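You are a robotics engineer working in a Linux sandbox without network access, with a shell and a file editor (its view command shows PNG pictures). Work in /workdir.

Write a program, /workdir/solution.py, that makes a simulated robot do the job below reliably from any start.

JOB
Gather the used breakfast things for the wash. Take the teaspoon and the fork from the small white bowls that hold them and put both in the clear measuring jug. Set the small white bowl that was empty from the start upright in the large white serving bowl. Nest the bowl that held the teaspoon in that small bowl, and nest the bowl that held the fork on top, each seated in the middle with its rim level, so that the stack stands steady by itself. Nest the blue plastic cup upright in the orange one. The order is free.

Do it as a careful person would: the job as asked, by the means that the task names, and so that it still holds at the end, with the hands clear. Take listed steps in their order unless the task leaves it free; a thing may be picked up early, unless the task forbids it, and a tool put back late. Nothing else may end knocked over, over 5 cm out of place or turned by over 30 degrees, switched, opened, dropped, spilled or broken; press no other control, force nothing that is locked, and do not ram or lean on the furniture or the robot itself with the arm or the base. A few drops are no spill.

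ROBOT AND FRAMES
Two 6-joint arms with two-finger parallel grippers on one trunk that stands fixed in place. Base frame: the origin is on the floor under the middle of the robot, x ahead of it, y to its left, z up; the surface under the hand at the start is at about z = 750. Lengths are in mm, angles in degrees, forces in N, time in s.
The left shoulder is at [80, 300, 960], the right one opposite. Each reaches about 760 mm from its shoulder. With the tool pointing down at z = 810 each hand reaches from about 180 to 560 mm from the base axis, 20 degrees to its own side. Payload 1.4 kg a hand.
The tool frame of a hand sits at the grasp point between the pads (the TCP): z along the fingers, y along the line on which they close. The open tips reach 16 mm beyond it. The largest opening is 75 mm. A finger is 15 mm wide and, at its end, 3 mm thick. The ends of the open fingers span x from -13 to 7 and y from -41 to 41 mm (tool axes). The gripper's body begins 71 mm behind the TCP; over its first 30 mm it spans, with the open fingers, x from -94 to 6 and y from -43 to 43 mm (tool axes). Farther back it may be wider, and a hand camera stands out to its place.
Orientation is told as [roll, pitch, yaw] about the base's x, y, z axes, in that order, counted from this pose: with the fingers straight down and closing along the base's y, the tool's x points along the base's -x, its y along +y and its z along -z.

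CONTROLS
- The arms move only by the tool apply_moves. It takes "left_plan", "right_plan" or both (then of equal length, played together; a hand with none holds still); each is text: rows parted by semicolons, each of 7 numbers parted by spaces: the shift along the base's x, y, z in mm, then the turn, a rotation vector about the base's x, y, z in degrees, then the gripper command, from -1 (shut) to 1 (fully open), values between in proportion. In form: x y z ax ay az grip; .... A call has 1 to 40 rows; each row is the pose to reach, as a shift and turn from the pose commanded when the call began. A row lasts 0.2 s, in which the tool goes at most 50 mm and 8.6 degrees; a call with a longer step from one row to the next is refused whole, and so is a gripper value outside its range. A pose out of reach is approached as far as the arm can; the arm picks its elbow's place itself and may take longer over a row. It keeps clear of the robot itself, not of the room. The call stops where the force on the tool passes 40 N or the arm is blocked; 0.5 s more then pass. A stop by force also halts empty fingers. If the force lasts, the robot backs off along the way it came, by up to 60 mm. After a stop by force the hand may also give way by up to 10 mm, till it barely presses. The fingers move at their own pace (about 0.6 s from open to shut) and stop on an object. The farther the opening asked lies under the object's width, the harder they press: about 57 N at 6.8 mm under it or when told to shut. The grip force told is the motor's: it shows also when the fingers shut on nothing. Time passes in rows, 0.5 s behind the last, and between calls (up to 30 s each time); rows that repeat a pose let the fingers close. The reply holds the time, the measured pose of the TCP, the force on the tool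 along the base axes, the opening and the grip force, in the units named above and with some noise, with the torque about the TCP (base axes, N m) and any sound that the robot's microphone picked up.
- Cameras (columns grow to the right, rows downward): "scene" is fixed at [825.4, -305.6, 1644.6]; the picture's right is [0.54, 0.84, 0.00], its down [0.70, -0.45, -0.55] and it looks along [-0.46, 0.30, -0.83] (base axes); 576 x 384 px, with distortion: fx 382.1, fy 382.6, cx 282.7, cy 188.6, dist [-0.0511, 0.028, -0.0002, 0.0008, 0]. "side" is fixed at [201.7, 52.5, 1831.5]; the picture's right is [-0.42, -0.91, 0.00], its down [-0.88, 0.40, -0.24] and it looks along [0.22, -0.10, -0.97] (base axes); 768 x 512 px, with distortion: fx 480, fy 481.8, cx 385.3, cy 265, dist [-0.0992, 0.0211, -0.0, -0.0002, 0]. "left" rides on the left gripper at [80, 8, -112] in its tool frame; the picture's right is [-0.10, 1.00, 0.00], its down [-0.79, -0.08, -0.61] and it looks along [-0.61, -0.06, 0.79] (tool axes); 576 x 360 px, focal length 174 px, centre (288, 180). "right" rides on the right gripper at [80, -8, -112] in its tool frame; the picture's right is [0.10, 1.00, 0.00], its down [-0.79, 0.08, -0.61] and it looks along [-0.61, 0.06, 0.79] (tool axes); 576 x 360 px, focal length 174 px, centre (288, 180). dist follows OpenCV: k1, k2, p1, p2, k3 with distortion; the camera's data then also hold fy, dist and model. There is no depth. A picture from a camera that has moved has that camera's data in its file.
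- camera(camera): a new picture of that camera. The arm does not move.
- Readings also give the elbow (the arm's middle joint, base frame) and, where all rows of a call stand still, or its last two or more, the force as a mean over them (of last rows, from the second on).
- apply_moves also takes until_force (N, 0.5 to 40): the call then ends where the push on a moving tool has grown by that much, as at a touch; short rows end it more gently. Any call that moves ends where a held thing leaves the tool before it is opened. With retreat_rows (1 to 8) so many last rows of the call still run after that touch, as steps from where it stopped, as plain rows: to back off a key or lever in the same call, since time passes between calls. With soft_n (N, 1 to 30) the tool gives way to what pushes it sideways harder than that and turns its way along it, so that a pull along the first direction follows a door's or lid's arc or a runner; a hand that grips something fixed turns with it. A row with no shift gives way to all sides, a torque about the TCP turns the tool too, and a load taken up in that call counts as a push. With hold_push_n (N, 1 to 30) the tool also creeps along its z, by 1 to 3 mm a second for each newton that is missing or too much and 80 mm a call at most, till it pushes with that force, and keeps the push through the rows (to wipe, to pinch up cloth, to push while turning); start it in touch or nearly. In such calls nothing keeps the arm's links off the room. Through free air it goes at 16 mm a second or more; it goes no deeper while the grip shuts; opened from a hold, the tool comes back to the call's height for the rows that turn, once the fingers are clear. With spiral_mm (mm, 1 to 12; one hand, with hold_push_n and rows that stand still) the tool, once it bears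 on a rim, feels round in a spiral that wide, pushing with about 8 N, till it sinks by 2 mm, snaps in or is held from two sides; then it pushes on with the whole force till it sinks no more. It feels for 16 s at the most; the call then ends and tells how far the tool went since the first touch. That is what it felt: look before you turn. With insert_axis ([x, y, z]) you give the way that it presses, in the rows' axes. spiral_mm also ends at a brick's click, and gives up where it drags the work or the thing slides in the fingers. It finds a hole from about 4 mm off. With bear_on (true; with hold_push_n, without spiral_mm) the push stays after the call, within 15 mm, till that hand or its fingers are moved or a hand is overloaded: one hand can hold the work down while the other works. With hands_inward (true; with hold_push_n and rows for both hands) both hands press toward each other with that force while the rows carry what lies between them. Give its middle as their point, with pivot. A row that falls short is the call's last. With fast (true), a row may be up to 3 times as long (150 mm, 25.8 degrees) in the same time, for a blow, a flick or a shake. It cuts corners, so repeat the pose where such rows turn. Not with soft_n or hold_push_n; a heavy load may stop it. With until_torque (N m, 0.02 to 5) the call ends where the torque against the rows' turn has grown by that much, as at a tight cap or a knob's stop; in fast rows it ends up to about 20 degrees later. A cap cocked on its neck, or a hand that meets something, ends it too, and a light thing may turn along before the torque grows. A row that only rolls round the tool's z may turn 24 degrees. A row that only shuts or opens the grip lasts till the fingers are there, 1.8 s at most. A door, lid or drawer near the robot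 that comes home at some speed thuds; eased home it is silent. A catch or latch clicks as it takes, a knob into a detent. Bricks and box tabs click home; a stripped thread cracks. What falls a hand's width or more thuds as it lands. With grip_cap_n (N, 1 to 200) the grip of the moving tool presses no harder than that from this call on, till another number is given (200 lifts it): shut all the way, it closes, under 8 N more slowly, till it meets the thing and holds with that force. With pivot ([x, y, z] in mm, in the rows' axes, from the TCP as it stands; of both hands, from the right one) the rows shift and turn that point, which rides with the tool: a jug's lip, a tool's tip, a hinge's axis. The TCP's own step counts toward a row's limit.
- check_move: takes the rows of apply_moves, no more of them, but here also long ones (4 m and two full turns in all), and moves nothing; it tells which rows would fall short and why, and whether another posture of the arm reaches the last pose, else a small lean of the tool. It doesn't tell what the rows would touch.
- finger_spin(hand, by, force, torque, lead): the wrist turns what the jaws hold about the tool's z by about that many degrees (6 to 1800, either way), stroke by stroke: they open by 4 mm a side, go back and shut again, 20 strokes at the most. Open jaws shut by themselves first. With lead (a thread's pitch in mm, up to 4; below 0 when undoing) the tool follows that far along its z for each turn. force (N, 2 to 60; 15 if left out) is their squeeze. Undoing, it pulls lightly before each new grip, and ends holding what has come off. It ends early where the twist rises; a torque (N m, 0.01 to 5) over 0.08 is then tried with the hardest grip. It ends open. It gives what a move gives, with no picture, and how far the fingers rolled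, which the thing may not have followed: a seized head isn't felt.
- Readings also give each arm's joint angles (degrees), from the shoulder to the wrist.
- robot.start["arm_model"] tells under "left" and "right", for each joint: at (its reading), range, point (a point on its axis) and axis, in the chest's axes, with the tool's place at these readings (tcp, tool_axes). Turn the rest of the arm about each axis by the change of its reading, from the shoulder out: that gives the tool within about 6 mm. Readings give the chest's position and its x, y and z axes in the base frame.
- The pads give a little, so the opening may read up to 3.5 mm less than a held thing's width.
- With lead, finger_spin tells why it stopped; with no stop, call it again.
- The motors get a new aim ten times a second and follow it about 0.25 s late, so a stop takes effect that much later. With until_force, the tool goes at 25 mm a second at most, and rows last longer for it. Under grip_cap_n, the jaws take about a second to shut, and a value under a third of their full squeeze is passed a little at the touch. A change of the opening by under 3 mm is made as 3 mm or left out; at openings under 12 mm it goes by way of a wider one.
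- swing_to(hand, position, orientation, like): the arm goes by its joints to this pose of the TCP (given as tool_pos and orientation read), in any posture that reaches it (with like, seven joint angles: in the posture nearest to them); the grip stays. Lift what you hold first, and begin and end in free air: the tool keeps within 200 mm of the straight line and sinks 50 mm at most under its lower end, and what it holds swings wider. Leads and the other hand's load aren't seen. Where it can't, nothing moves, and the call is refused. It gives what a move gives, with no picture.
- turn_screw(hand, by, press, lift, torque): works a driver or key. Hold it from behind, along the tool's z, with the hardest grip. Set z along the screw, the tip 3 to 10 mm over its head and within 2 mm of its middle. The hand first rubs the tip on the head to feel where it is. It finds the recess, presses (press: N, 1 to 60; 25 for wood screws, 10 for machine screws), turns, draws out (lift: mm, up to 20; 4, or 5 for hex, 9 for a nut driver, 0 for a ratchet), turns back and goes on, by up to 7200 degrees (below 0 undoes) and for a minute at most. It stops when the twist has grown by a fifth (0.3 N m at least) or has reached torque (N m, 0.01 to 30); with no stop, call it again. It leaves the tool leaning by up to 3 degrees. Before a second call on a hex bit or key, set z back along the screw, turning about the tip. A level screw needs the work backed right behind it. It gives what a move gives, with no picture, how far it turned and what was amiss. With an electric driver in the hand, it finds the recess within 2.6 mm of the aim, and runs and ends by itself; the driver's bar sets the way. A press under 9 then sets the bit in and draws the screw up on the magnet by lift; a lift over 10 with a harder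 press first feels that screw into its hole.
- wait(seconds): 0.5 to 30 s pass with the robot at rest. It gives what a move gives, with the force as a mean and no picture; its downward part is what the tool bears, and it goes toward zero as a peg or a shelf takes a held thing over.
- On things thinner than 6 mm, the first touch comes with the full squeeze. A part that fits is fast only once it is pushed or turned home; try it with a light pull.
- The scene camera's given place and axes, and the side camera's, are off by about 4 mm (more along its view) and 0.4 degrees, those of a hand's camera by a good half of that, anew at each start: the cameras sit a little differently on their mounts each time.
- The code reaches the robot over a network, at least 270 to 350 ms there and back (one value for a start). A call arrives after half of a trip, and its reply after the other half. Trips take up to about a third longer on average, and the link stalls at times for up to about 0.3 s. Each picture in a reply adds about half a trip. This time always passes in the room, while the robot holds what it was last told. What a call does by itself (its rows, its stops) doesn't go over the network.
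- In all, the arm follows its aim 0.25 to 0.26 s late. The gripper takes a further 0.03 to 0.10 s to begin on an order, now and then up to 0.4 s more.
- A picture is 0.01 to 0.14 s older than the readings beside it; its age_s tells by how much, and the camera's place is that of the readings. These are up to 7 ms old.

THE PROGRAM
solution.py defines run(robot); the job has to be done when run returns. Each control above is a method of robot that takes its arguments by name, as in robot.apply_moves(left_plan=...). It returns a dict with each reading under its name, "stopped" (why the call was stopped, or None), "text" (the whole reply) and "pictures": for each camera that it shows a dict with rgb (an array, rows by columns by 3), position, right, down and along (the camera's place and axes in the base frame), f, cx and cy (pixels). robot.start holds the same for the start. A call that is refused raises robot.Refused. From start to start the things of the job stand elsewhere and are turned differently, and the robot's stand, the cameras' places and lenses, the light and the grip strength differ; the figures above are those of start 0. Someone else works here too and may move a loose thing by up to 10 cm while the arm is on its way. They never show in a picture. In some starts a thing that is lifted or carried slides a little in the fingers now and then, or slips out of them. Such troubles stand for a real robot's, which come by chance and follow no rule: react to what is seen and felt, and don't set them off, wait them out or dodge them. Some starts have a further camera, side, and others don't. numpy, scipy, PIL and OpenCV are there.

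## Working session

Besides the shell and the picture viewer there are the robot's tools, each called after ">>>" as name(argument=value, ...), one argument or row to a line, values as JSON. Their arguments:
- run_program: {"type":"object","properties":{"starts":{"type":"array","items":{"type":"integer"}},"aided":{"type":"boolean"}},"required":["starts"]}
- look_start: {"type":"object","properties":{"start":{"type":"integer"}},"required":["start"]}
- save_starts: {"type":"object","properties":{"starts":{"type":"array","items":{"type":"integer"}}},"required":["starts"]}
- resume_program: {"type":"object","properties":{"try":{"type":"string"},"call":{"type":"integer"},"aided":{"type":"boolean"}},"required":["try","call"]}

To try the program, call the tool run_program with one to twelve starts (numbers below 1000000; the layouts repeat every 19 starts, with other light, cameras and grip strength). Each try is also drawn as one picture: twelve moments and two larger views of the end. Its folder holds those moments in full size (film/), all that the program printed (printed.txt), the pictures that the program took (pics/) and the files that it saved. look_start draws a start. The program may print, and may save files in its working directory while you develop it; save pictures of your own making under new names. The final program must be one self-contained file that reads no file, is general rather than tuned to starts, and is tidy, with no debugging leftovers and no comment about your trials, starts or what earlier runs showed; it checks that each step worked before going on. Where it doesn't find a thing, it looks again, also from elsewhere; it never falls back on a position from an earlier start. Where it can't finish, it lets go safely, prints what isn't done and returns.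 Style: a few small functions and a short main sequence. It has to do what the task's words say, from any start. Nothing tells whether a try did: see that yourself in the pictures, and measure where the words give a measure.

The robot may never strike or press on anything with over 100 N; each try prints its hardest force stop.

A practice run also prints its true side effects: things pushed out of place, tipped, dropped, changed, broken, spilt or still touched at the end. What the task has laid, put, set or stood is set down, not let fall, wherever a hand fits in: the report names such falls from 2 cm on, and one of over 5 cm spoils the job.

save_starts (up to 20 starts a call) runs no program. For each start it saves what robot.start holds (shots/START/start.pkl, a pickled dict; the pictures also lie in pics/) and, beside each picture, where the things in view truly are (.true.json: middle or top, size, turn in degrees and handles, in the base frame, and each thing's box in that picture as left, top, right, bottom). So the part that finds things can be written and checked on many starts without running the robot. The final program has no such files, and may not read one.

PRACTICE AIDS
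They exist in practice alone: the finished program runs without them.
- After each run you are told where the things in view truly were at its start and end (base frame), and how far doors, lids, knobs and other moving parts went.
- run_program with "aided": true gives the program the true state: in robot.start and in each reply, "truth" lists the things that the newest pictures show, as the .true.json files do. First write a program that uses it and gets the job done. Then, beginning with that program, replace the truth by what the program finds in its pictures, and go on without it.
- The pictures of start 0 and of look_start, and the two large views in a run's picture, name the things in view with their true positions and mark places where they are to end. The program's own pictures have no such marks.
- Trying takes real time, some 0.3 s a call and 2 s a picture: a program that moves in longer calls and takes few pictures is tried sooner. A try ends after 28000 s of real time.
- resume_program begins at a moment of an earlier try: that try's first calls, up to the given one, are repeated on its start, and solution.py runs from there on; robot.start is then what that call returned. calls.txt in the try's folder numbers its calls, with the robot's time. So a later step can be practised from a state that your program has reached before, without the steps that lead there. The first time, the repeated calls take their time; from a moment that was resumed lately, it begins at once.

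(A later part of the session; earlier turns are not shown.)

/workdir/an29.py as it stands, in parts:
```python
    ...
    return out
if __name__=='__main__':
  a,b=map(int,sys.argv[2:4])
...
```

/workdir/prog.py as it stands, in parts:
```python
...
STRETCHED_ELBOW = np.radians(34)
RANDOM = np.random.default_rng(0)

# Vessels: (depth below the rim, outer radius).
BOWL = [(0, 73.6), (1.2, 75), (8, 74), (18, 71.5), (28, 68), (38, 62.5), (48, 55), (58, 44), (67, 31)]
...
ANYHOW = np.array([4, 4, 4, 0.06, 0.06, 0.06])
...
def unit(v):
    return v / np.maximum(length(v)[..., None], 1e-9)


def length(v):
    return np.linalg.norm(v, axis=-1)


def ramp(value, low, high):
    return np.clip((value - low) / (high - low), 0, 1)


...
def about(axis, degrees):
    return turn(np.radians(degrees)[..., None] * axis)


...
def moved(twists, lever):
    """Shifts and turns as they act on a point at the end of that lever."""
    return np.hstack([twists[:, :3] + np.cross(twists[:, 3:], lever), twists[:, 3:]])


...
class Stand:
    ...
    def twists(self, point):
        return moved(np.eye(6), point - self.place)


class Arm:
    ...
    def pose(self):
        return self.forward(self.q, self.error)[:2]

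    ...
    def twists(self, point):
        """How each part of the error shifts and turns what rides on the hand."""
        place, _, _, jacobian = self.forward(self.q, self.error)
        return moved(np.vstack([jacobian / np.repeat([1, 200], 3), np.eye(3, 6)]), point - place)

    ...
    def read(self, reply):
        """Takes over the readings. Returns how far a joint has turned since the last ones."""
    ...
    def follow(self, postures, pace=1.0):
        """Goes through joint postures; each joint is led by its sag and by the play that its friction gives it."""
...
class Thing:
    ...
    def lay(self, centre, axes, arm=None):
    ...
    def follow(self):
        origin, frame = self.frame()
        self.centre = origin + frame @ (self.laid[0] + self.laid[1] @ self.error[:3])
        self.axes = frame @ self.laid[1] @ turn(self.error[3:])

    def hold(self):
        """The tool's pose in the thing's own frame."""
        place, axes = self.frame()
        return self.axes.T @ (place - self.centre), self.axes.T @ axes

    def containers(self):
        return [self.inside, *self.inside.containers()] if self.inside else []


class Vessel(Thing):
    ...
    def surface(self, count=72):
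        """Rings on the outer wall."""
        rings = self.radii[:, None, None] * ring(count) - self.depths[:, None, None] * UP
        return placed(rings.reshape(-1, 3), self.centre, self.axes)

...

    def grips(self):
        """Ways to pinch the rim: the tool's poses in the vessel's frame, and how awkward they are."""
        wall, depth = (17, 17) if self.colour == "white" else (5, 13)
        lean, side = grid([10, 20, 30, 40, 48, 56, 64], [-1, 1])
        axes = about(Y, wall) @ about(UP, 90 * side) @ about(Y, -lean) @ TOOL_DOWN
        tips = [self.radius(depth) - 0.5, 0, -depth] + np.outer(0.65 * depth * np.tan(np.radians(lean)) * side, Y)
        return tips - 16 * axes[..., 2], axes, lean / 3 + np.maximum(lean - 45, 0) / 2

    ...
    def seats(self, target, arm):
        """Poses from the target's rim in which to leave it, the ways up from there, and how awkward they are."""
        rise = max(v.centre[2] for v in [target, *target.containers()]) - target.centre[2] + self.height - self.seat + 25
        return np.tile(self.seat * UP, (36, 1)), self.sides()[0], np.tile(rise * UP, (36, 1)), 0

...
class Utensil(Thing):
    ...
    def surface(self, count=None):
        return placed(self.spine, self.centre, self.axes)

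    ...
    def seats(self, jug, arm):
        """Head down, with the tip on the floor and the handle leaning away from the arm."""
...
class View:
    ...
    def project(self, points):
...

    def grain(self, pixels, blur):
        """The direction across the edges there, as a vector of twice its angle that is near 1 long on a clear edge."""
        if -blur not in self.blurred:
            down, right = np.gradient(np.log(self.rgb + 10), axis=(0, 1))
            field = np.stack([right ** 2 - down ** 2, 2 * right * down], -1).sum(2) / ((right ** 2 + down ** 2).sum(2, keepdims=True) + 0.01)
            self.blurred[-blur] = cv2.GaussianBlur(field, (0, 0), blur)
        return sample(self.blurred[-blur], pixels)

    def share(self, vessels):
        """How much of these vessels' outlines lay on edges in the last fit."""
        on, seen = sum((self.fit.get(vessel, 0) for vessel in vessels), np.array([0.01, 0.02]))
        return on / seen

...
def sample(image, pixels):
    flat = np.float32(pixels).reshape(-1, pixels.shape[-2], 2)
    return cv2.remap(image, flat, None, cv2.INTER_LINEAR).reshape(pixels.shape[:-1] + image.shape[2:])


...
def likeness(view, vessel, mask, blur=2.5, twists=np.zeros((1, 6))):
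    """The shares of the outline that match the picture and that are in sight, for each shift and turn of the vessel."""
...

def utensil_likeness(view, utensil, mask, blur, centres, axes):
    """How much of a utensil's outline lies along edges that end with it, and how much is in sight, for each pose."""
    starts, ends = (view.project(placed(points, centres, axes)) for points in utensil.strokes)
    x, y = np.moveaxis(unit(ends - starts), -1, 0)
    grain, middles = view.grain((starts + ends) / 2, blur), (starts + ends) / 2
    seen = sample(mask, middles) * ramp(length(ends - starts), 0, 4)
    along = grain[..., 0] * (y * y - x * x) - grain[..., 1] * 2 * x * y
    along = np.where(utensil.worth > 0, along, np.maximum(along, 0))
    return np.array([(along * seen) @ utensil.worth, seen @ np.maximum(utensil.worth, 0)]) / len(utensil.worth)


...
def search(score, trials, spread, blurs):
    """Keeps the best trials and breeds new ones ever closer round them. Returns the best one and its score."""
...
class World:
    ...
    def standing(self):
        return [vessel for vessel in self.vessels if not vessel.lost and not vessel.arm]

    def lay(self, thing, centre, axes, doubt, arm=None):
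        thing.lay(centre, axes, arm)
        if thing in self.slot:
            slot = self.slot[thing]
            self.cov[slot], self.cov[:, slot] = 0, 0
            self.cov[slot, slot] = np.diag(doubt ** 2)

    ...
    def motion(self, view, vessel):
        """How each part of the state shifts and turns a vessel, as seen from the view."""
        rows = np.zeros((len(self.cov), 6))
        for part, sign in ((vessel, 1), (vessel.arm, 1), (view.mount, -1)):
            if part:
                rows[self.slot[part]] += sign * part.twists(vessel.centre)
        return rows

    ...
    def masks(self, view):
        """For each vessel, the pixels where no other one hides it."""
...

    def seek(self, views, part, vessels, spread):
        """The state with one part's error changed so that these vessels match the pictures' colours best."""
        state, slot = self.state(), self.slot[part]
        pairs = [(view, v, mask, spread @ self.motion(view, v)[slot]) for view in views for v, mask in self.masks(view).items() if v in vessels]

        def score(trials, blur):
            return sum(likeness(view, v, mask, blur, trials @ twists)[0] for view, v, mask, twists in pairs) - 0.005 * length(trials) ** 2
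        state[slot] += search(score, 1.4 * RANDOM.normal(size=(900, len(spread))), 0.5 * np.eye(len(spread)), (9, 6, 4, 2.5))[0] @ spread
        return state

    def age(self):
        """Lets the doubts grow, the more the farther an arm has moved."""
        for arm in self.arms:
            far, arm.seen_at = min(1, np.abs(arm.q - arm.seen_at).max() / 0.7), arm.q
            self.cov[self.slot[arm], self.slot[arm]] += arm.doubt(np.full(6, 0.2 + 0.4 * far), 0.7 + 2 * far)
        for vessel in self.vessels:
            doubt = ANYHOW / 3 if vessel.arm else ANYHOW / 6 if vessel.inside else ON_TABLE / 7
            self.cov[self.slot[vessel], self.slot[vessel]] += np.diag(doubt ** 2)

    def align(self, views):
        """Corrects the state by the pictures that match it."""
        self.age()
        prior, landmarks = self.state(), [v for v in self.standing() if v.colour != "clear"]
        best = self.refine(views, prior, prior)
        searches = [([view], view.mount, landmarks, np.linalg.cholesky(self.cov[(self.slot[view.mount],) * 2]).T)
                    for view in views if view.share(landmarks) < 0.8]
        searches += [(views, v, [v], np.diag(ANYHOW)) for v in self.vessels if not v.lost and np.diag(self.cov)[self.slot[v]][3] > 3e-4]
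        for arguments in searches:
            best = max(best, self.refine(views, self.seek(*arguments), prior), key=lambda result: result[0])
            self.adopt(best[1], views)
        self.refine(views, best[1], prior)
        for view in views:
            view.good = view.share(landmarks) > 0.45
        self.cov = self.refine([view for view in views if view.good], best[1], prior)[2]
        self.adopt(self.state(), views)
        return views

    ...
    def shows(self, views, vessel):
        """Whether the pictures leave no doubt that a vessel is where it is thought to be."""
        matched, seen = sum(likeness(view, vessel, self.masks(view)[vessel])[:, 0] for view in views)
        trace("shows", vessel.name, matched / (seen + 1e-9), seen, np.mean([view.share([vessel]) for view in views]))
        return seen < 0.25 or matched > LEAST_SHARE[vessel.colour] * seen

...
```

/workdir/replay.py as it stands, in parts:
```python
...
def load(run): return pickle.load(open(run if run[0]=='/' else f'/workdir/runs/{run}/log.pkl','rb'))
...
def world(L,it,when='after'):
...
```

View /workdir/viz/a.png

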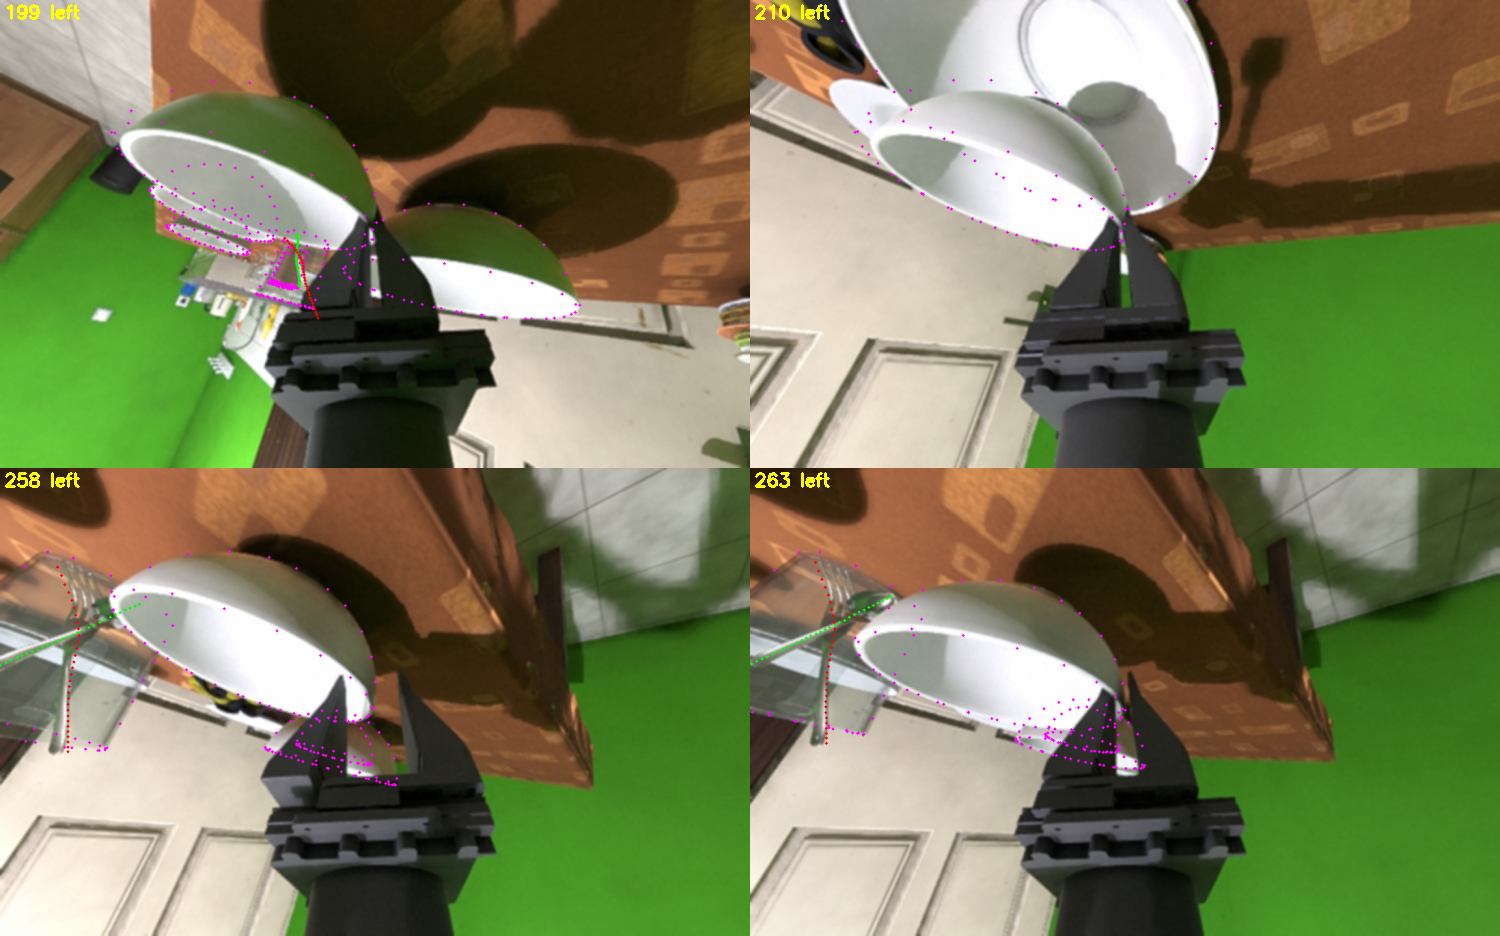

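```bash
cd /workdir
python3 - <<'E'
s=open('prog.py').read()
old=s[s.index("def utensil_likeness("):s.index("def utensil_likeness(")]
s=s.replace('''def utensil_likeness(''','''def rim_likeness(view, vessel, mask, blur, twists):
    """The share of the rim that lies along edges of any colour, for each shift and turn of the vessel."""
    points = vessel.surface(36)[36:72]
    pixels = view.project(points + twists[:, None, :3] + np.cross(twists[:, None, 3:], points - vessel.centre))
    return (view.along(pixels, np.roll(pixels, 1, 1) - np.roll(pixels, -1, 1), blur / 2.5) * sample(mask, pixels)).mean(1)


def utensil_likeness(''')
old=s[s.index("    def grain(self, pixels, blur):"):s.index("    def share(self, vessels):")]
new='''    def along(self, pixels, directions, blur):
        """Near 1 where a clear edge runs in that direction, near -1 where one crosses it."""
        if -blur not in self.blurred:
            down, right = np.gradient(np.log(self.rgb + 10), axis=(0, 1))
            field = np.stack([right ** 2 - down ** 2, 2 * right * down], -1).sum(2) / ((right ** 2 + down ** 2).sum(2, keepdims=True) + 0.01)
            self.blurred[-blur] = cv2.GaussianBlur(field, (0, 0), blur)
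        x, y = np.moveaxis(unit(directions), -1, 0)
        return (sample(self.blurred[-blur], pixels) * np.stack([y * y - x * x, -2 * x * y], -1)).sum(-1)

'''
s=s.replace(old,new)
old=s[s.index("    x, y = np.moveaxis(unit(ends - starts), -1, 0)"):s.index("    along = np.where(utensil.worth > 0")]
new='''    seen = sample(mask, (starts + ends) / 2) * ramp(length(ends - starts), 0, 4)
    along = view.along((starts + ends) / 2, ends - starts, blur)
'''
s=s.replace(old,new)
s=s.replace('''            return sum(likeness(view, v, mask, blur, trials @ twists)[0] for view, v, mask, twists in pairs) - 0.005 * length(trials) ** 2
''','''            matches = (CW * likeness(view, v, mask, blur, trials @ twists)[0] + RW * rim_likeness(view, v, mask, blur, trials @ twists) for view, v, mask, twists in pairs)
            return sum(matches) - 0.005 * length(trials) ** 2
''')
s=s.replace("size=(900, len(spread))","size=(NT, len(spread))").replace("(9, 6, 4, 2.5))[0] @ spread","BL)[0] @ spread")
s=s.replace("RANDOM = np.random.default_rng(0)\n","RANDOM = np.random.default_rng(0)\nCW, RW, NT, BL = 1, 0, 900, (9, 6, 4, 2.5)\n")
old=s[s.index("        searches = [([view], view.mount"):s.index("        for arguments in searches:")]
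new='''        for vessel in self.vessels:
            if vessel.arm and np.mean([view.share([vessel]) for view in views]) < 0.65:
                self.cov[(self.slot[vessel],) * 2] += vessel.slides().T @ vessel.slides()
        searches = [([view], view.mount, landmarks) for view in views if view.share(landmarks) < 0.8]
        searches += [(views, v, [v]) for v in self.vessels if not v.lost and np.diag(self.cov)[self.slot[v]][3] > 3e-4]
'''
s=s.replace(old,new)
s=s.replace('''    def seek(self, views, part, vessels, spread):
        """The state with one part's error changed so that these vessels match the pictures' colours best."""
        state, slot = self.state(), self.slot[part]
''','''    def seek(self, views, part, vessels):
        """The state with one part's error changed, within its doubt, so that these vessels match the pictures best."""
        state, slot = self.state(), self.slot[part]
        spread = np.linalg.cholesky(self.cov[slot, slot] + np.diag(ANYHOW ** 2 / 2) * (part in vessels) if part in vessels else self.cov[slot, slot]).T
''')
s=s.replace('''    def grips(self):
        """Ways to pinch the rim''','''    def slides(self):
        """The ways in which it may slide and swing between the pads."""
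        place, axes = self.hold()
        return moved(block_diag(axes.T * [[4], [1], [5]], axes.T * [[0.15], [0.12], [0.04]]), -place - 10 * axes[:, 2])

    def grips(self):
        """Ways to pinch the rim''')
open('prog.py','w').write(s)
E
cat > an34.py <<'E'
# recovery of a held vessel from a wrong prior
import sys,time,replay as R,prog as P,numpy as np
def trial(L,it,rng,big):
    w0,_=R.world(L,it,'after'); w,views=R.world(L,it,'before'); k=next(i for i,v in enumerate(w.vessels) if v.arm); v=w.vessels[k]; good=w0.vessels[k]
    if big:
        p,ax=v.arm.pose(); sl=rng.uniform(3,12); ang=rng.uniform(5,22); d=P.unit(ax[:,0]*rng.normal()+0.6*ax[:,1]*rng.normal()); Rm=P.about(d,ang); p=p+10*ax[:,2]
        cov=w.cov.copy(); v.lay(p+Rm@(v.centre-p)+sl*P.UP,Rm@v.axes,v.arm)
    w.align(views)
    return P.length(v.centre-good.centre),np.degrees(P.length(v.axes[:,2]-good.axes[:,2])),np.mean([x.share([v]) for x in views]),v
if __name__=='__main__':
  for cfg in eval(sys.argv[1]):
    P.CW,P.RW,P.NT,P.BL=cfg; rng=np.random.default_rng(1); res=[]; t=time.time()
    for run,calls in (('025_start36',[296]),('025_start20',[199])):
        L=R.load(run)
        for c in calls:
            it=next(i for i in L['items'] if i['call']==c); r=trial(L,it,rng,0); v=r[3]; print(run,c,f'share {r[2]:.2f}',v.centre-33.5*v.axes[:,2],f'tilt {np.degrees(P.length(v.axes[:2,2])):.0f}',end=' | ')
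    for run in ('025_start18','025_start23','025_start31','025_start20','025_start24'):
        L=R.load(run); H=[i for i in L['items'] if any(t[1] is not None for t in i['before']['things'][:7])]
        first=[i for j,i in enumerate(H) if j==0 or i['call']-H[j-1]['call']>20]; second=[H[H.index(i)+1] if 0 else H[[x['call'] for x in H].index(i['call'])+1] for i in first]
        for it in first[1:]+second[1:]: res.append(trial(L,it,rng,1)[:3])
        del L
    res=np.array(res); print('\n',cfg,'ok',((res[:,0]<3)&(res[:,1]<3)).sum(),'of',len(res),'bad',[(i,*np.round(r,1)) for i,r in enumerate(res) if r[0]>=3 or r[1]>=3],f'{time.time()-t:.0f}s',flush=True)
E
(OMP_NUM_THREADS=1 python3 an34.py "[(1,0,900,(9,6,4,2.5))]" > a.txt 2>&1 & OMP_NUM_THREADS=1 python3 an34.py "[(1,2,900,(9,6,4,2.5))]" > b.txt 2>&1; wait); cat a.txt b.txt | cut -c1-900
```

```text
025_start36 296 share 0.93 [417.1 -10.5 793.9] tilt 19 | 025_start20 199 share 0.61 [485.8 241.  816.8] tilt 4 | 
 (1, 0, 900, (9, 6, 4, 2.5)) ok 26 of 30 bad [(0, 11.3, 17.7, 0.5), (3, 16.3, 11.1, 0.5), (9, 4.5, 1.9, 0.6), (19, 19.7, 3.9, 0.3)] 79s
025_start36 296 share 0.93 [417.1 -10.5 793.9] tilt 19 | 025_start20 199 share 0.78 [486.1 240.7 816.7] tilt 4 | 
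 (1, 2, 900, (9, 6, 4, 2.5)) ok 29 of 30 bad [(3, 16.8, 11.1, 0.5)] 81s
```

```bash
cd /workdir; sed -i 's/for it in first\[1:\]+second\[1:\]: res.append/for it in 2*(first[1:]+second[1:]): res.append/' an34.py; (OMP_NUM_THREADS=1 python3 an34.py "[(1,2,900,(9,6,4,2.5)),(1,2,1800,(9,6,4,2.5))]" > a.txt 2>&1 & OMP_NUM_THREADS=1 python3 an34.py "[(1,2,900,(9,7,5,4,3,2)),(1,4,900,(9,7,5,4,3,2))]" > b.txt 2>&1; wait); cat a.txt b.txt | cut -c1-700
```

```text
025_start36 296 share 0.93 [417.1 -10.5 793.9] tilt 19 | 025_start20 199 share 0.78 [486.1 240.7 816.7] tilt 4 | 
 (1, 2, 900, (9, 6, 4, 2.5)) ok 56 of 60 bad [(3, 16.8, 11.1, 0.5), (23, 4.4, 4.4, 0.7), (27, 2.1, 4.0, 0.7), (33, 20.0, 7.4, 0.5)] 165s
025_start36 296 share 0.92 [417.2 -10.5 793.9] tilt 19 | 025_start20 199 share 0.78 [486.1 240.7 816.7] tilt 4 | 
 (1, 2, 1800, (9, 6, 4, 2.5)) ok 56 of 60 bad [(3, 16.4, 11.2, 0.5), (23, 4.3, 4.5, 0.7), (27, 2.1, 4.1, 0.7), (33, 20.2, 7.6, 0.5)] 181s
025_start36 296 share 0.91 [417.1 -10.5 793.9] tilt 19 | 025_start20 199 share 0.78 [486.1 240.7 816.7] tilt 4 | 
 (1, 2, 900, (9, 7, 5, 4, 3, 2)) ok 56 of 60 bad [(3, 16.7, 11.3, 0.5), (23, 4.3, 4.4, 0.7), (27, 2.1, 3.9, 0.7), (33, 20.1, 7.4, 0.5)] 185s
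025_start36 296 share 0.92 [417.1 -10.5 793.9] tilt 19 | 025_start20 199 share 0.78 [486.1 240.8 816.7] tilt 4 | 
 (1, 4, 900, (9, 7, 5, 4, 3, 2)) ok 56 of 60 bad [(3, 16.5, 11.1, 0.5), (23, 4.4, 4.4, 0.7), (27, 2.0, 3.9, 0.7), (33, 7.5, 7.2, 0.5)] 182s
```

```bash
cd /workdir; python3 - <<'E'
s=open('prog.py').read()
s=s.replace("CW, RW, NT, BL = 1, 0, 900, (9, 6, 4, 2.5)\n","")
s=s.replace("size=(NT, len(spread))","size=(900, len(spread))").replace("BL)[0] @ spread","(9, 6, 4, 2.5))[0] @ spread")
old=s[s.index("        spread = np.linalg.cholesky(self.cov[slot, slot] +"):s.index("        state[slot] += search(")]
new='''        spread = np.linalg.cholesky(self.cov[slot, slot]).T
        pairs = [(view, v, mask, spread @ self.motion(view, v)[slot]) for view in views for v, mask in self.masks(view).items() if v in vessels]

        def score(trials, blur):
            return sum(likeness(view, v, mask, blur, trials @ twists)[0] + 2 * rim_likeness(view, v, mask, blur, trials @ twists)
                       for view, v, mask, twists in pairs) - 0.005 * length(trials) ** 2
'''
s=s.replace(old,new)
open('prog.py','w').write(s)
E
cat > an35.py <<'E'
# hypothesis: the thing lies in its target
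import sys,time,replay as R,prog as P,numpy as np
def test(L,it,k,h,doubt):
    w,views=R.world(L,it,'before'); v,host=w.vessels[k],w.vessels[h]; v.inside=host
    w.lay(v,host.centre+v.seat*P.UP+[5,-5,0],P.about(P.X,8.),np.array(doubt)); w.align(views)
    return f"{np.mean([x.share([v]) for x in views]):.2f}/{np.mean([x.share([host]) for x in views]):.2f} dz{(v.centre-host.centre)[2]-v.seat:.0f} t{np.degrees(P.length(v.axes[:2,2])):.0f}"
D=[12,12,6,.15,.15,.01]
for run in sys.argv[1:]:
    L=R.load(run); txt=open(f'runs/{run}/dbg.txt').read().split('\n'); neg=[];pos=[]
    if run=='025_start36':
        it=next(i for i in L['items'] if i['call']==305); T=it['before']['things']; k=next(i for i in range(1,4) if T[i][4]); h=next(i for i in range(1,4) if T[i][2]==0); print('real',test(L,it,k,h,D),test(L,it,k,h,D)); continue
    prev=0
    for name in ("empty bowl","teaspoon's bowl","fork's bowl","blue cup"):
        c=[int(l.split()[0]) for l in txt if l.endswith('STEP '+name)][0]; it=next(i for i in L['items'] if i['call']>c)
        c2=[int(l.split()[0]) for l in txt if ' state '+name in l][-1]; it2=next(i for i in L['items'] if i['call']==c2)
        T=it2['after']['things']; k=4 if name=='blue cup' else next(i for i in range(1,4) if T[i][2]==prev); h=T[k][2]; prev=k
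        neg.append(test(L,it,k,h,D)); pos.append(test(L,it2,k,h,D))
    print(run[4:],'NEG',' | '.join(neg),'\n        POS',' | '.join(pos),flush=True)
E
(OMP_NUM_THREADS=1 python3 an35.py 025_start36 025_start18 025_start20 025_start23 > a.txt 2>&1 & OMP_NUM_THREADS=1 python3 an35.py 025_start24 025_start31 025_start33 > b.txt 2>&1; wait); cat a.txt b.txt | cut -c1-700
```

```text
real 0.82/0.35 dz3 t5 0.83/0.33 dz3 t5
start18 NEG 0.24/0.95 dz3 t16 | 0.42/0.85 dz3 t10 | 0.63/0.88 dz-15 t5 | 0.40/0.73 dz-1 t10 
        POS 0.79/0.93 dz-1 t0 | 0.81/0.80 dz2 t1 | 0.85/0.75 dz-0 t1 | 0.91/0.85 dz-2 t1
start20 NEG 0.20/0.88 dz2 t10 | 0.39/0.69 dz0 t11 | 0.52/0.91 dz-3 t7 | 0.50/0.80 dz0 t5 
        POS 0.67/0.90 dz-0 t1 | 0.77/0.77 dz-1 t1 | 0.76/0.79 dz-1 t1 | 0.91/0.80 dz-2 t5
start23 NEG 0.31/0.90 dz4 t17 | 0.41/0.72 dz1 t12 | 0.44/0.75 dz-1 t6 | 0.42/0.63 dz-9 t8 
        POS 0.70/0.89 dz0 t0 | 0.87/0.75 dz0 t1 | 0.79/0.78 dz-0 t1 | 0.89/0.68 dz-1 t6
start24 NEG 0.29/0.96 dz9 t14 | 0.27/0.75 dz2 t19 | 0.40/0.75 dz-5 t13 | 0.59/0.82 dz2 t14 
        POS 0.79/0.93 dz0 t0 | 0.75/0.73 dz0 t0 | 0.89/0.82 dz-2 t1 | 0.91/0.85 dz-1 t2
start31 NEG 0.32/0.91 dz-6 t4 | 0.55/0.60 dz1 t9 | 0.53/0.65 dz-9 t4 | 0.40/0.74 dz2 t22 
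        POS 0.72/0.92 dz-0 t1 | 0.65/0.76 dz6 t5 | 0.85/0.55 dz-1 t2 | 0.86/0.73 dz-1 t6
start33 NEG 0.20/0.93 dz1 t7 | 0.88/0.60 dz-24 t1 | 0.66/0.79 dz-17 t5 | 0.48/0.69 dz-0 t9 
        POS 0.85/0.93 dz-0 t1 | 0.93/0.77 dz0 t0 | 0.84/0.75 dz-1 t0 | 0.80/0.53 dz1 t6
```

```bash
cd /workdir; python3 - <<'E'
import glob,re,numpy as np,collections
S=collections.defaultdict(list);F=collections.defaultdict(list)
for d in sorted(glob.glob('runs/02[45]_start*')):
    for l in open(d+'/dbg.txt'):
        m=re.match(r"(\d+) shows (.*) ([\d.e-]+) ([\d.e-]+) ([\d.e-]+)$",l.strip())
        if m and float(m.group(4))>.25: S[m.group(2).split()[-1] if 'serving' not in l and 'cup' not in l else m.group(2)].append((float(m.group(3)),float(m.group(4)),float(m.group(5)),d[5:].replace('_start','/'),m.group(1)))
for d in sorted(glob.glob('runs/02[1-5]_start*')):
    for l in open(d+'/dbg.txt'):
        m=re.match(r"(\d+) found (.*?) ([\d.]+) ",l.strip())
        if m and 'start36' not in d: F[m.group(2).split()[-1] if 'cup' not in l else m.group(2)].append(float(m.group(3)))
for k,v in S.items():
    v.sort(); print(k,len(v),' '.join(f"{a:.2f}({b:.1f},{c:.2f},{d}:{e})" for a,b,c,d,e in v[:16 if k=='bowl' else 6]))
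for k,v in F.items(): print('found',k,len(v),np.round(sorted(v),2)[:12])
E
```

```text
serving bowl 262 0.70(2.3,0.92,025/31:374) 0.71(2.3,0.91,025/31:371) 0.71(2.2,0.92,025/31:44) 0.71(0.8,0.56,025/20:214) 0.72(2.2,0.93,024/13:8) 0.72(2.6,0.91,025/31:177)
bowl 708 0.02(0.9,0.09,025/36:199) 0.02(0.9,0.12,025/18:201) 0.02(0.9,0.21,025/31:244) 0.02(0.9,0.16,025/33:273) 0.07(4.0,0.18,025/33:283) 0.07(3.9,0.17,025/36:209) 0.07(3.7,0.17,025/18:211) 0.08(3.0,0.17,025/31:253) 0.13(2.9,0.22,024/2:232) 0.19(2.8,0.23,024/13:206) 0.20(0.6,0.15,024/2:250) 0.21(4.0,0.18,024/3:143) 0.23(0.6,0.24,024/2:274) 0.37(0.6,0.25,024/2:298) 0.54(0.6,0.49,025/24:135) 0.56(0.9,0.86,025/20:194)
blue cup 175 0.48(0.8,0.74,025/33:427) 0.51(0.9,0.70,025/33:430) 0.54(0.7,0.84,025/33:424) 0.54(0.9,0.76,025/20:368) 0.55(0.9,0.83,025/31:386) 0.57(0.9,0.71,025/18:442)
orange cup 197 0.15(3.0,0.36,024/13:174) 0.19(2.9,0.26,024/13:144) 0.24(3.0,0.30,024/13:209) 0.25(3.0,0.38,024/13:355) 0.25(2.9,0.36,024/13:125) 0.25(3.0,0.33,024/13:321)
jug 350 0.25(0.9,0.74,025/18:21) 0.27(1.0,0.60,024/7:20) 0.29(1.4,0.51,025/31:82) 0.30(2.0,0.51,025/18:159) 0.30(1.3,0.47,024/13:265) 0.31(1.1,0.44,025/31:74)
found blue cup 25 [0.38 0.39 0.45 0.45 0.45 0.49 0.5  0.51 0.53 0.53 0.53 0.54]
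found orange cup 38 [0.18 0.2  0.21 0.23 0.23 0.24 0.24 0.24 0.25 0.25 0.26 0.26]
found jug 26 [0.34 0.35 0.35 0.36 0.37 0.37 0.37 0.38 0.38 0.39 0.4  0.4 ]
found bowl 7 [0.71 0.72 0.76 0.76 0.77 0.81 0.81]
```

```bash
cd /workdir; grep -H " found " runs/02[1235]_start*/dbg.txt | awk -F: '{split($2,a," "); if (a[1]>45) print $1, $2}' | grep -v "start36.*teasp" | sed 's/runs.//; s/.dbg.txt//' | cut -c1-130
cat > an36.py <<'E'
# the model of a vessel is displaced: does shows() notice, or does the fit follow?
import sys,replay as R,prog as P,numpy as np
rng=np.random.default_rng(0); got=[]; P.trace=lambda *a: got.append(a)
for run in sys.argv[1:]:
    L=R.load(run); txt=open(f'runs/{run}/dbg.txt').read().split('\n'); seats=[int(l.split()[0]) for l in txt if ' seat ' in l]; out=[]
    for c,k in ((seats[0],6),(seats[2],0),(seats[-1],5)):
        it=next(i for i in L['items'] if i['call']>c and len(i['views'])>=3); o=[]
        for d in (0,8,14,22,35,70):
            w,views=R.world(L,it,'before'); v=w.vessels[k]; a=rng.uniform(0,6.3); c0=v.centre.copy(); v.laid=(v.laid[0]+d*np.array([np.cos(a),np.sin(a),0]),v.laid[1]); v.follow()
            w.align(views); w.shows(views,v); o.append(f"{got[-1][2]:.2f}({P.length(v.centre-c0):.0f})")
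        out.append(v.name[:4]+' '+' '.join(o))
    print(run[4:],' | '.join(out),flush=True)
E
(OMP_NUM_THREADS=1 python3 an36.py 025_start18 025_start20 025_start23 > a.txt 2>&1 & OMP_NUM_THREADS=1 python3 an36.py 025_start24 025_start31 025_start33 > b.txt 2>&1; wait); cat a.txt b.txt | cut -c1-700
```

```text
022_start6 210 found small bowl 0.81 [386. 212. 817.] [383.  140.3 816.8]
025_start18 211 found empty bowl 0.81 [390. 372. 817.] [430.8 290.4 817. ]
025_start31 253 found teaspoon's bowl 0.72 [426.  84. 817.] [429.7 -15.2 817.1]
025_start33 283 found teaspoon's bowl 0.76 [446.  80. 817.] [438.1 -11.5 817.2]
025_start36 209 found empty bowl 0.81 [418. 272. 817.] [431.7 185.9 816.9]
start18 jug 0.56(0) 0.60(7) 0.33(14) 0.30(22) 0.36(35) 0.10(70) | serv 0.95(0) 0.83(7) 0.45(13) 0.30(22) 0.23(35) 0.24(70) | oran 0.62(0) 0.55(6) 0.41(14) 0.32(21) 0.27(35) 0.08(70)
start20 jug 0.56(1) 0.47(8) 0.47(14) 0.24(22) 0.42(35) 0.38(70) | serv 0.82(0) 0.57(7) 0.54(14) 0.44(22) 0.31(35) 0.19(70) | oran 0.47(1) 0.37(8) 0.34(14) 0.26(22) 0.17(35) 0.08(70)
start23 jug 0.59(1) 0.58(7) 0.46(13) 0.44(22) 0.17(35) 0.38(70) | serv 0.87(0) 0.68(7) 0.52(14) 0.29(22) 0.41(35) 0.13(70) | oran 0.46(0) 0.27(8) 0.20(14) 0.11(22) 0.13(35) 0.11(70)
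start24 jug 0.65(1) 0.64(7) 0.45(13) 0.36(21) 0.37(35) 0.30(69) | serv 0.96(0) 0.91(6) 0.49(14) 0.34(22) 0.26(35) 0.21(70) | oran 0.33(0) 0.23(8) 0.20(14) 0.11(22) 0.09(35) 0.03(70)
start31 jug 0.37(0) 0.40(8) 0.38(14) 0.35(22) 0.43(35) 0.25(70) | serv 0.83(0) 0.43(7) 0.45(14) 0.36(22) 0.22(35) 0.15(70) | oran 0.52(1) 0.38(7) 0.37(13) 0.30(22) 0.18(35) 0.14(71)
start33 jug 0.45(1) 0.48(7) 0.38(13) 0.42(22) 0.21(35) 0.32(70) | serv 0.84(0) 0.57(6) 0.32(14) 0.28(22) 0.32(35) 0.17(70) | oran 0.51(0) 0.43(7) 0.29(13) 0.35(22) 0.19(35) 0.14(70)
```

```bash
cd /workdir; cat > an37.py <<'E'
import sys,time,replay as R,prog as P,numpy as np,collections,pickle
sh=np.pad(P.box(*[np.arange(-104,105,4)]*2,[0]),((0,0),(0,3))); d=P.length(sh); res=collections.defaultdict(list); t=time.time()
for run in sys.argv[2:]:
    L=R.load(run); its=[i for i in L['items'] if len(i['views'])>=3 and i['call']>45][::4]+[i for i in L['items'] if len(i['views'])<3 and i['call']>45][::5]
    for it in its:
        w,views=R.world(L,it); M=[w.masks(v) for v in views]
        for v in w.standing():
            if v.inside: continue
            if len(views)<3 and P.length((v.centre-views[0].mount.pose()[0])[:2])>110: continue
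            lk=sum(P.likeness(x,v,m[v],2.5,sh) for x,m in zip(views,M)); rl=sum(P.rim_likeness(x,v,m[v],2.5,sh) for x,m in zip(views,M))
            row=[]
            for S in (lk[0],rl,lk[0]+rl,lk[0]+2*rl):
                row.append(S[d>9].max()/S[d<4.5].max())
            res[v.name.split()[0] if v.colour!='white' or v is w.serving else 'bowl',len(views)>=3].append((*row,lk[1][d.argmin()],run[9:],it['call']))
pickle.dump(dict(res),open(sys.argv[1],'wb')); print(time.time()-t)
E
(OMP_NUM_THREADS=1 python3 an37.py a.pkl 025_start18 025_start20 025_start23 023_start16 > a.txt 2>&1 & OMP_NUM_THREADS=1 python3 an37.py b.pkl 025_start24 025_start31 025_start33 022_start8 > b.txt 2>&1; wait); cat a.txt b.txt; python3 - <<'E'
import pickle,numpy as np
A=pickle.load(open('/workdir/a.pkl','rb'));B=pickle.load(open('/workdir/b.pkl','rb'))
for k in sorted(A):
    v=A[k]+B.get(k,[]); x=np.array([r[:4] for r in v]); w=sorted(v,key=lambda r:-r[3])[:3]
    print(k,len(v),'med',np.median(x,0).round(2),'p95',np.percentile(x,95,0).round(2),'max',x.max(0).round(2),[(round(float(r[3]),2),r[5],r[6]) for r in w])
E
```

```text
31.520213842391968
37.9196879863739
('blue', False) 8 med [0.7  0.66 0.57 0.62] p95 [0.95 0.95 0.85 0.86] max [0.97 0.99 0.95 0.94] [(0.94, '31', 383), (0.71, '33', 424), (0.64, '31', 104)]
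('blue', True) 57 med [0.75 0.61 0.65 0.62] p95 [0.89 0.8  0.78 0.77] max [0.98 1.11 0.85 0.83] [(0.83, '8', 66), (0.79, '20', 327), (0.77, '33', 88)]
('bowl', False) 39 med [0.55 0.36 0.42 0.39] p95 [0.82 0.5  0.59 0.51] max [12.37  8.6  11.03 10.1 ] [(10.1, '31', 244), (0.55, '20', 191), (0.51, '20', 306)]
('bowl', True) 105 med [0.72 0.58 0.64 0.61] p95 [0.9  0.67 0.75 0.71] max [0.99 0.85 0.79 0.76] [(0.76, '8', 66), (0.75, '16', 66), (0.73, '16', 66)]
('jug', False) 19 med [0.95 1.12 0.87 0.84] p95 [1.55 4.19 1.47 2.1 ] max [1.56 6.7  1.68 2.11] [(2.11, '18', 186), (2.1, '16', 104), (1.43, '18', 115)]
('jug', True) 68 med [0.92 0.75 0.81 0.76] p95 [1.12 1.84 1.01 1.06] max [1.53 2.62 1.47 1.61] [(1.61, '31', 66), (1.38, '20', 68), (1.19, '20', 171)]
('orange', False) 7 med [0.86 0.71 0.58 0.58] p95 [0.92 1.17 0.85 0.9 ] max [0.94 1.2  0.86 0.92] [(0.92, '31', 410), (0.84, '33', 424), (0.76, '8', 410)]
('orange', True) 68 med [0.79 0.66 0.66 0.62] p95 [0.93 1.74 0.81 0.96] max [1.18 2.96 0.89 1.12] [(1.12, '8', 415), (1.09, '23', 66), (1.0, '20', 243)]
('serving', False) 16 med [0.6  0.57 0.56 0.56] p95 [0.88 0.74 0.8  0.78] max [0.92 0.84 0.8  0.79] [(0.79, '16', 348), (0.77, '16', 291), (0.69, '20', 218)]
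('serving', True) 68 med [0.69 0.6  0.63 0.61] p95 [0.89 0.76 0.81 0.78] max [0.96 0.84 0.86 0.82] [(0.82, '16', 427), (0.82, '16', 244), (0.81, '16', 336)]
```

```bash
cd /workdir; cat > an38.py <<'E'
import sys,time,replay as R,prog as P,numpy as np,collections,pickle
sh=np.pad(P.box(*[np.arange(-104,105,8)]*2,[0]),((0,0),(0,3))); d=P.length(sh); res=collections.defaultdict(list); t=time.time()
def rim(view,v,mask,blur):
    pts=v.surface(36)[36:72]; px=view.project(pts+sh[:,None,:3]); seen=P.sample(mask,px)
    return np.array([(view.along(px,np.roll(px,1,1)-np.roll(px,-1,1),blur)*seen).mean(1),seen.mean(1)])
for run in sys.argv[2:]:
    L=R.load(run); txt=open(f'runs/{run}/dbg.txt').read().split('\n'); seats=[int(l.split()[0]) for l in txt if ' seat ' in l]
    its=[next(i for i in L['items'] if i['call']>c and len(i['views'])>=3) for c in seats]+[i for i in L['items'] if len(i['views'])>=3 and i['call']>45][::5]
    for it in its:
        w,views=R.world(L,it); M=[w.masks(v) for v in views]
        for v in w.standing():
            if v.inside or v in w.bowls: continue
            free=np.ones(len(sh),bool)
            for o in w.standing():
                if o is not v and v not in o.containers(): free&=P.length((v.centre+sh[:,:3]-o.centre)[:,:2])>v.radii[-1]+o.radii[0]
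            lk=sum(P.likeness(x,v,m[v],2.5,sh) for x,m in zip(views,M)); rl=sum(rim(x,v,m[v],.7) for x,m in zip(views,M)); row=[]
            for S in (lk[0]/(lk[1]+.1),rl[0]/(rl[1]+.1),(lk[0]+rl[0])/(lk[1]+rl[1]+.2)):
                row+=[S[d.argmin()],np.percentile(S[(d>25)&free],90),S[(d>9)&free].max()/S[d.argmin()]]
            res[v.name.split()[0]].append((*row,rl[1][d.argmin()],run[9:],it['call']))
pickle.dump(dict(res),open(sys.argv[1],'wb')); print(time.time()-t)
E
(OMP_NUM_THREADS=1 python3 an38.py a.pkl 025_start18 025_start20 025_start23 023_start16 023_start11 023_start13 022_start10 > a.txt 2>&1 & OMP_NUM_THREADS=1 python3 an38.py b.pkl 025_start24 025_start31 025_start33 022_start8 023_start15 022_start7 022_start9 > b.txt 2>&1; wait); cat a.txt b.txt; python3 - <<'E'
import pickle,numpy as np
A=pickle.load(open('/workdir/a.pkl','rb'));B=pickle.load(open('/workdir/b.pkl','rb'))
for k in sorted(A):
    v=A[k]+B.get(k,[]); x=np.array([r[:10] for r in v]); print(k,len(v),'seen min',x[:,9].min().round(2))
    for i,n in enumerate(('colour','rim','both')):
        print('  ',n,'true min/p5/med',np.percentile(x[:,3*i],[0,5,50]).round(2),'false p90: med/max',np.percentile(x[:,3*i+1],[50,100]).round(2),'ratio med/p95/max',np.percentile(x[:,3*i+2],[50,95,100]).round(2))
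E
```

```text
24.27540946006775
33.815550804138184
blue 145 seen min 1.0
   colour true min/p5/med [0.51 0.6  0.76] false p90: med/max [0.18 0.31] ratio med/p95/max [0.75 0.89 1.18]
   rim true min/p5/med [0.48 0.53 0.71] false p90: med/max [0.08 0.2 ] ratio med/p95/max [0.53 0.73 0.91]
   both true min/p5/med [0.5  0.59 0.74] false p90: med/max [0.09 0.23] ratio med/p95/max [0.63 0.79 0.91]
jug 176 seen min 0.99
   colour true min/p5/med [0.35 0.42 0.59] false p90: med/max [0.3  0.39] ratio med/p95/max [0.93 1.15 1.43]
   rim true min/p5/med [0.13 0.18 0.28] false p90: med/max [0.08 0.14] ratio med/p95/max [0.64 1.21 2.47]
   both true min/p5/med [0.29 0.34 0.43] false p90: med/max [0.16 0.23] ratio med/p95/max [0.78 0.92 1.14]
orange 176 seen min 0.41
   colour true min/p5/med [0.31 0.44 0.67] false p90: med/max [0.2  0.31] ratio med/p95/max [0.79 0.9  0.93]
   rim true min/p5/med [0.29 0.38 0.56] false p90: med/max [0.09 0.14] ratio med/p95/max [0.54 0.94 1.02]
   both true min/p5/med [0.36 0.41 0.62] false p90: med/max [0.12 0.17] ratio med/p95/max [0.63 0.82 0.87]
serving 176 seen min 1.33
   colour true min/p5/med [0.67 0.71 0.81] false p90: med/max [0.26 0.46] ratio med/p95/max [0.7  0.88 0.95]
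   rim true min/p5/med [0.64 0.72 0.77] false p90: med/max [0.15 0.23] ratio med/p95/max [0.58 0.7  0.75]
   both true min/p5/med [0.69 0.72 0.79] false p90: med/max [0.2  0.31] ratio med/p95/max [0.62 0.78 0.84]
```

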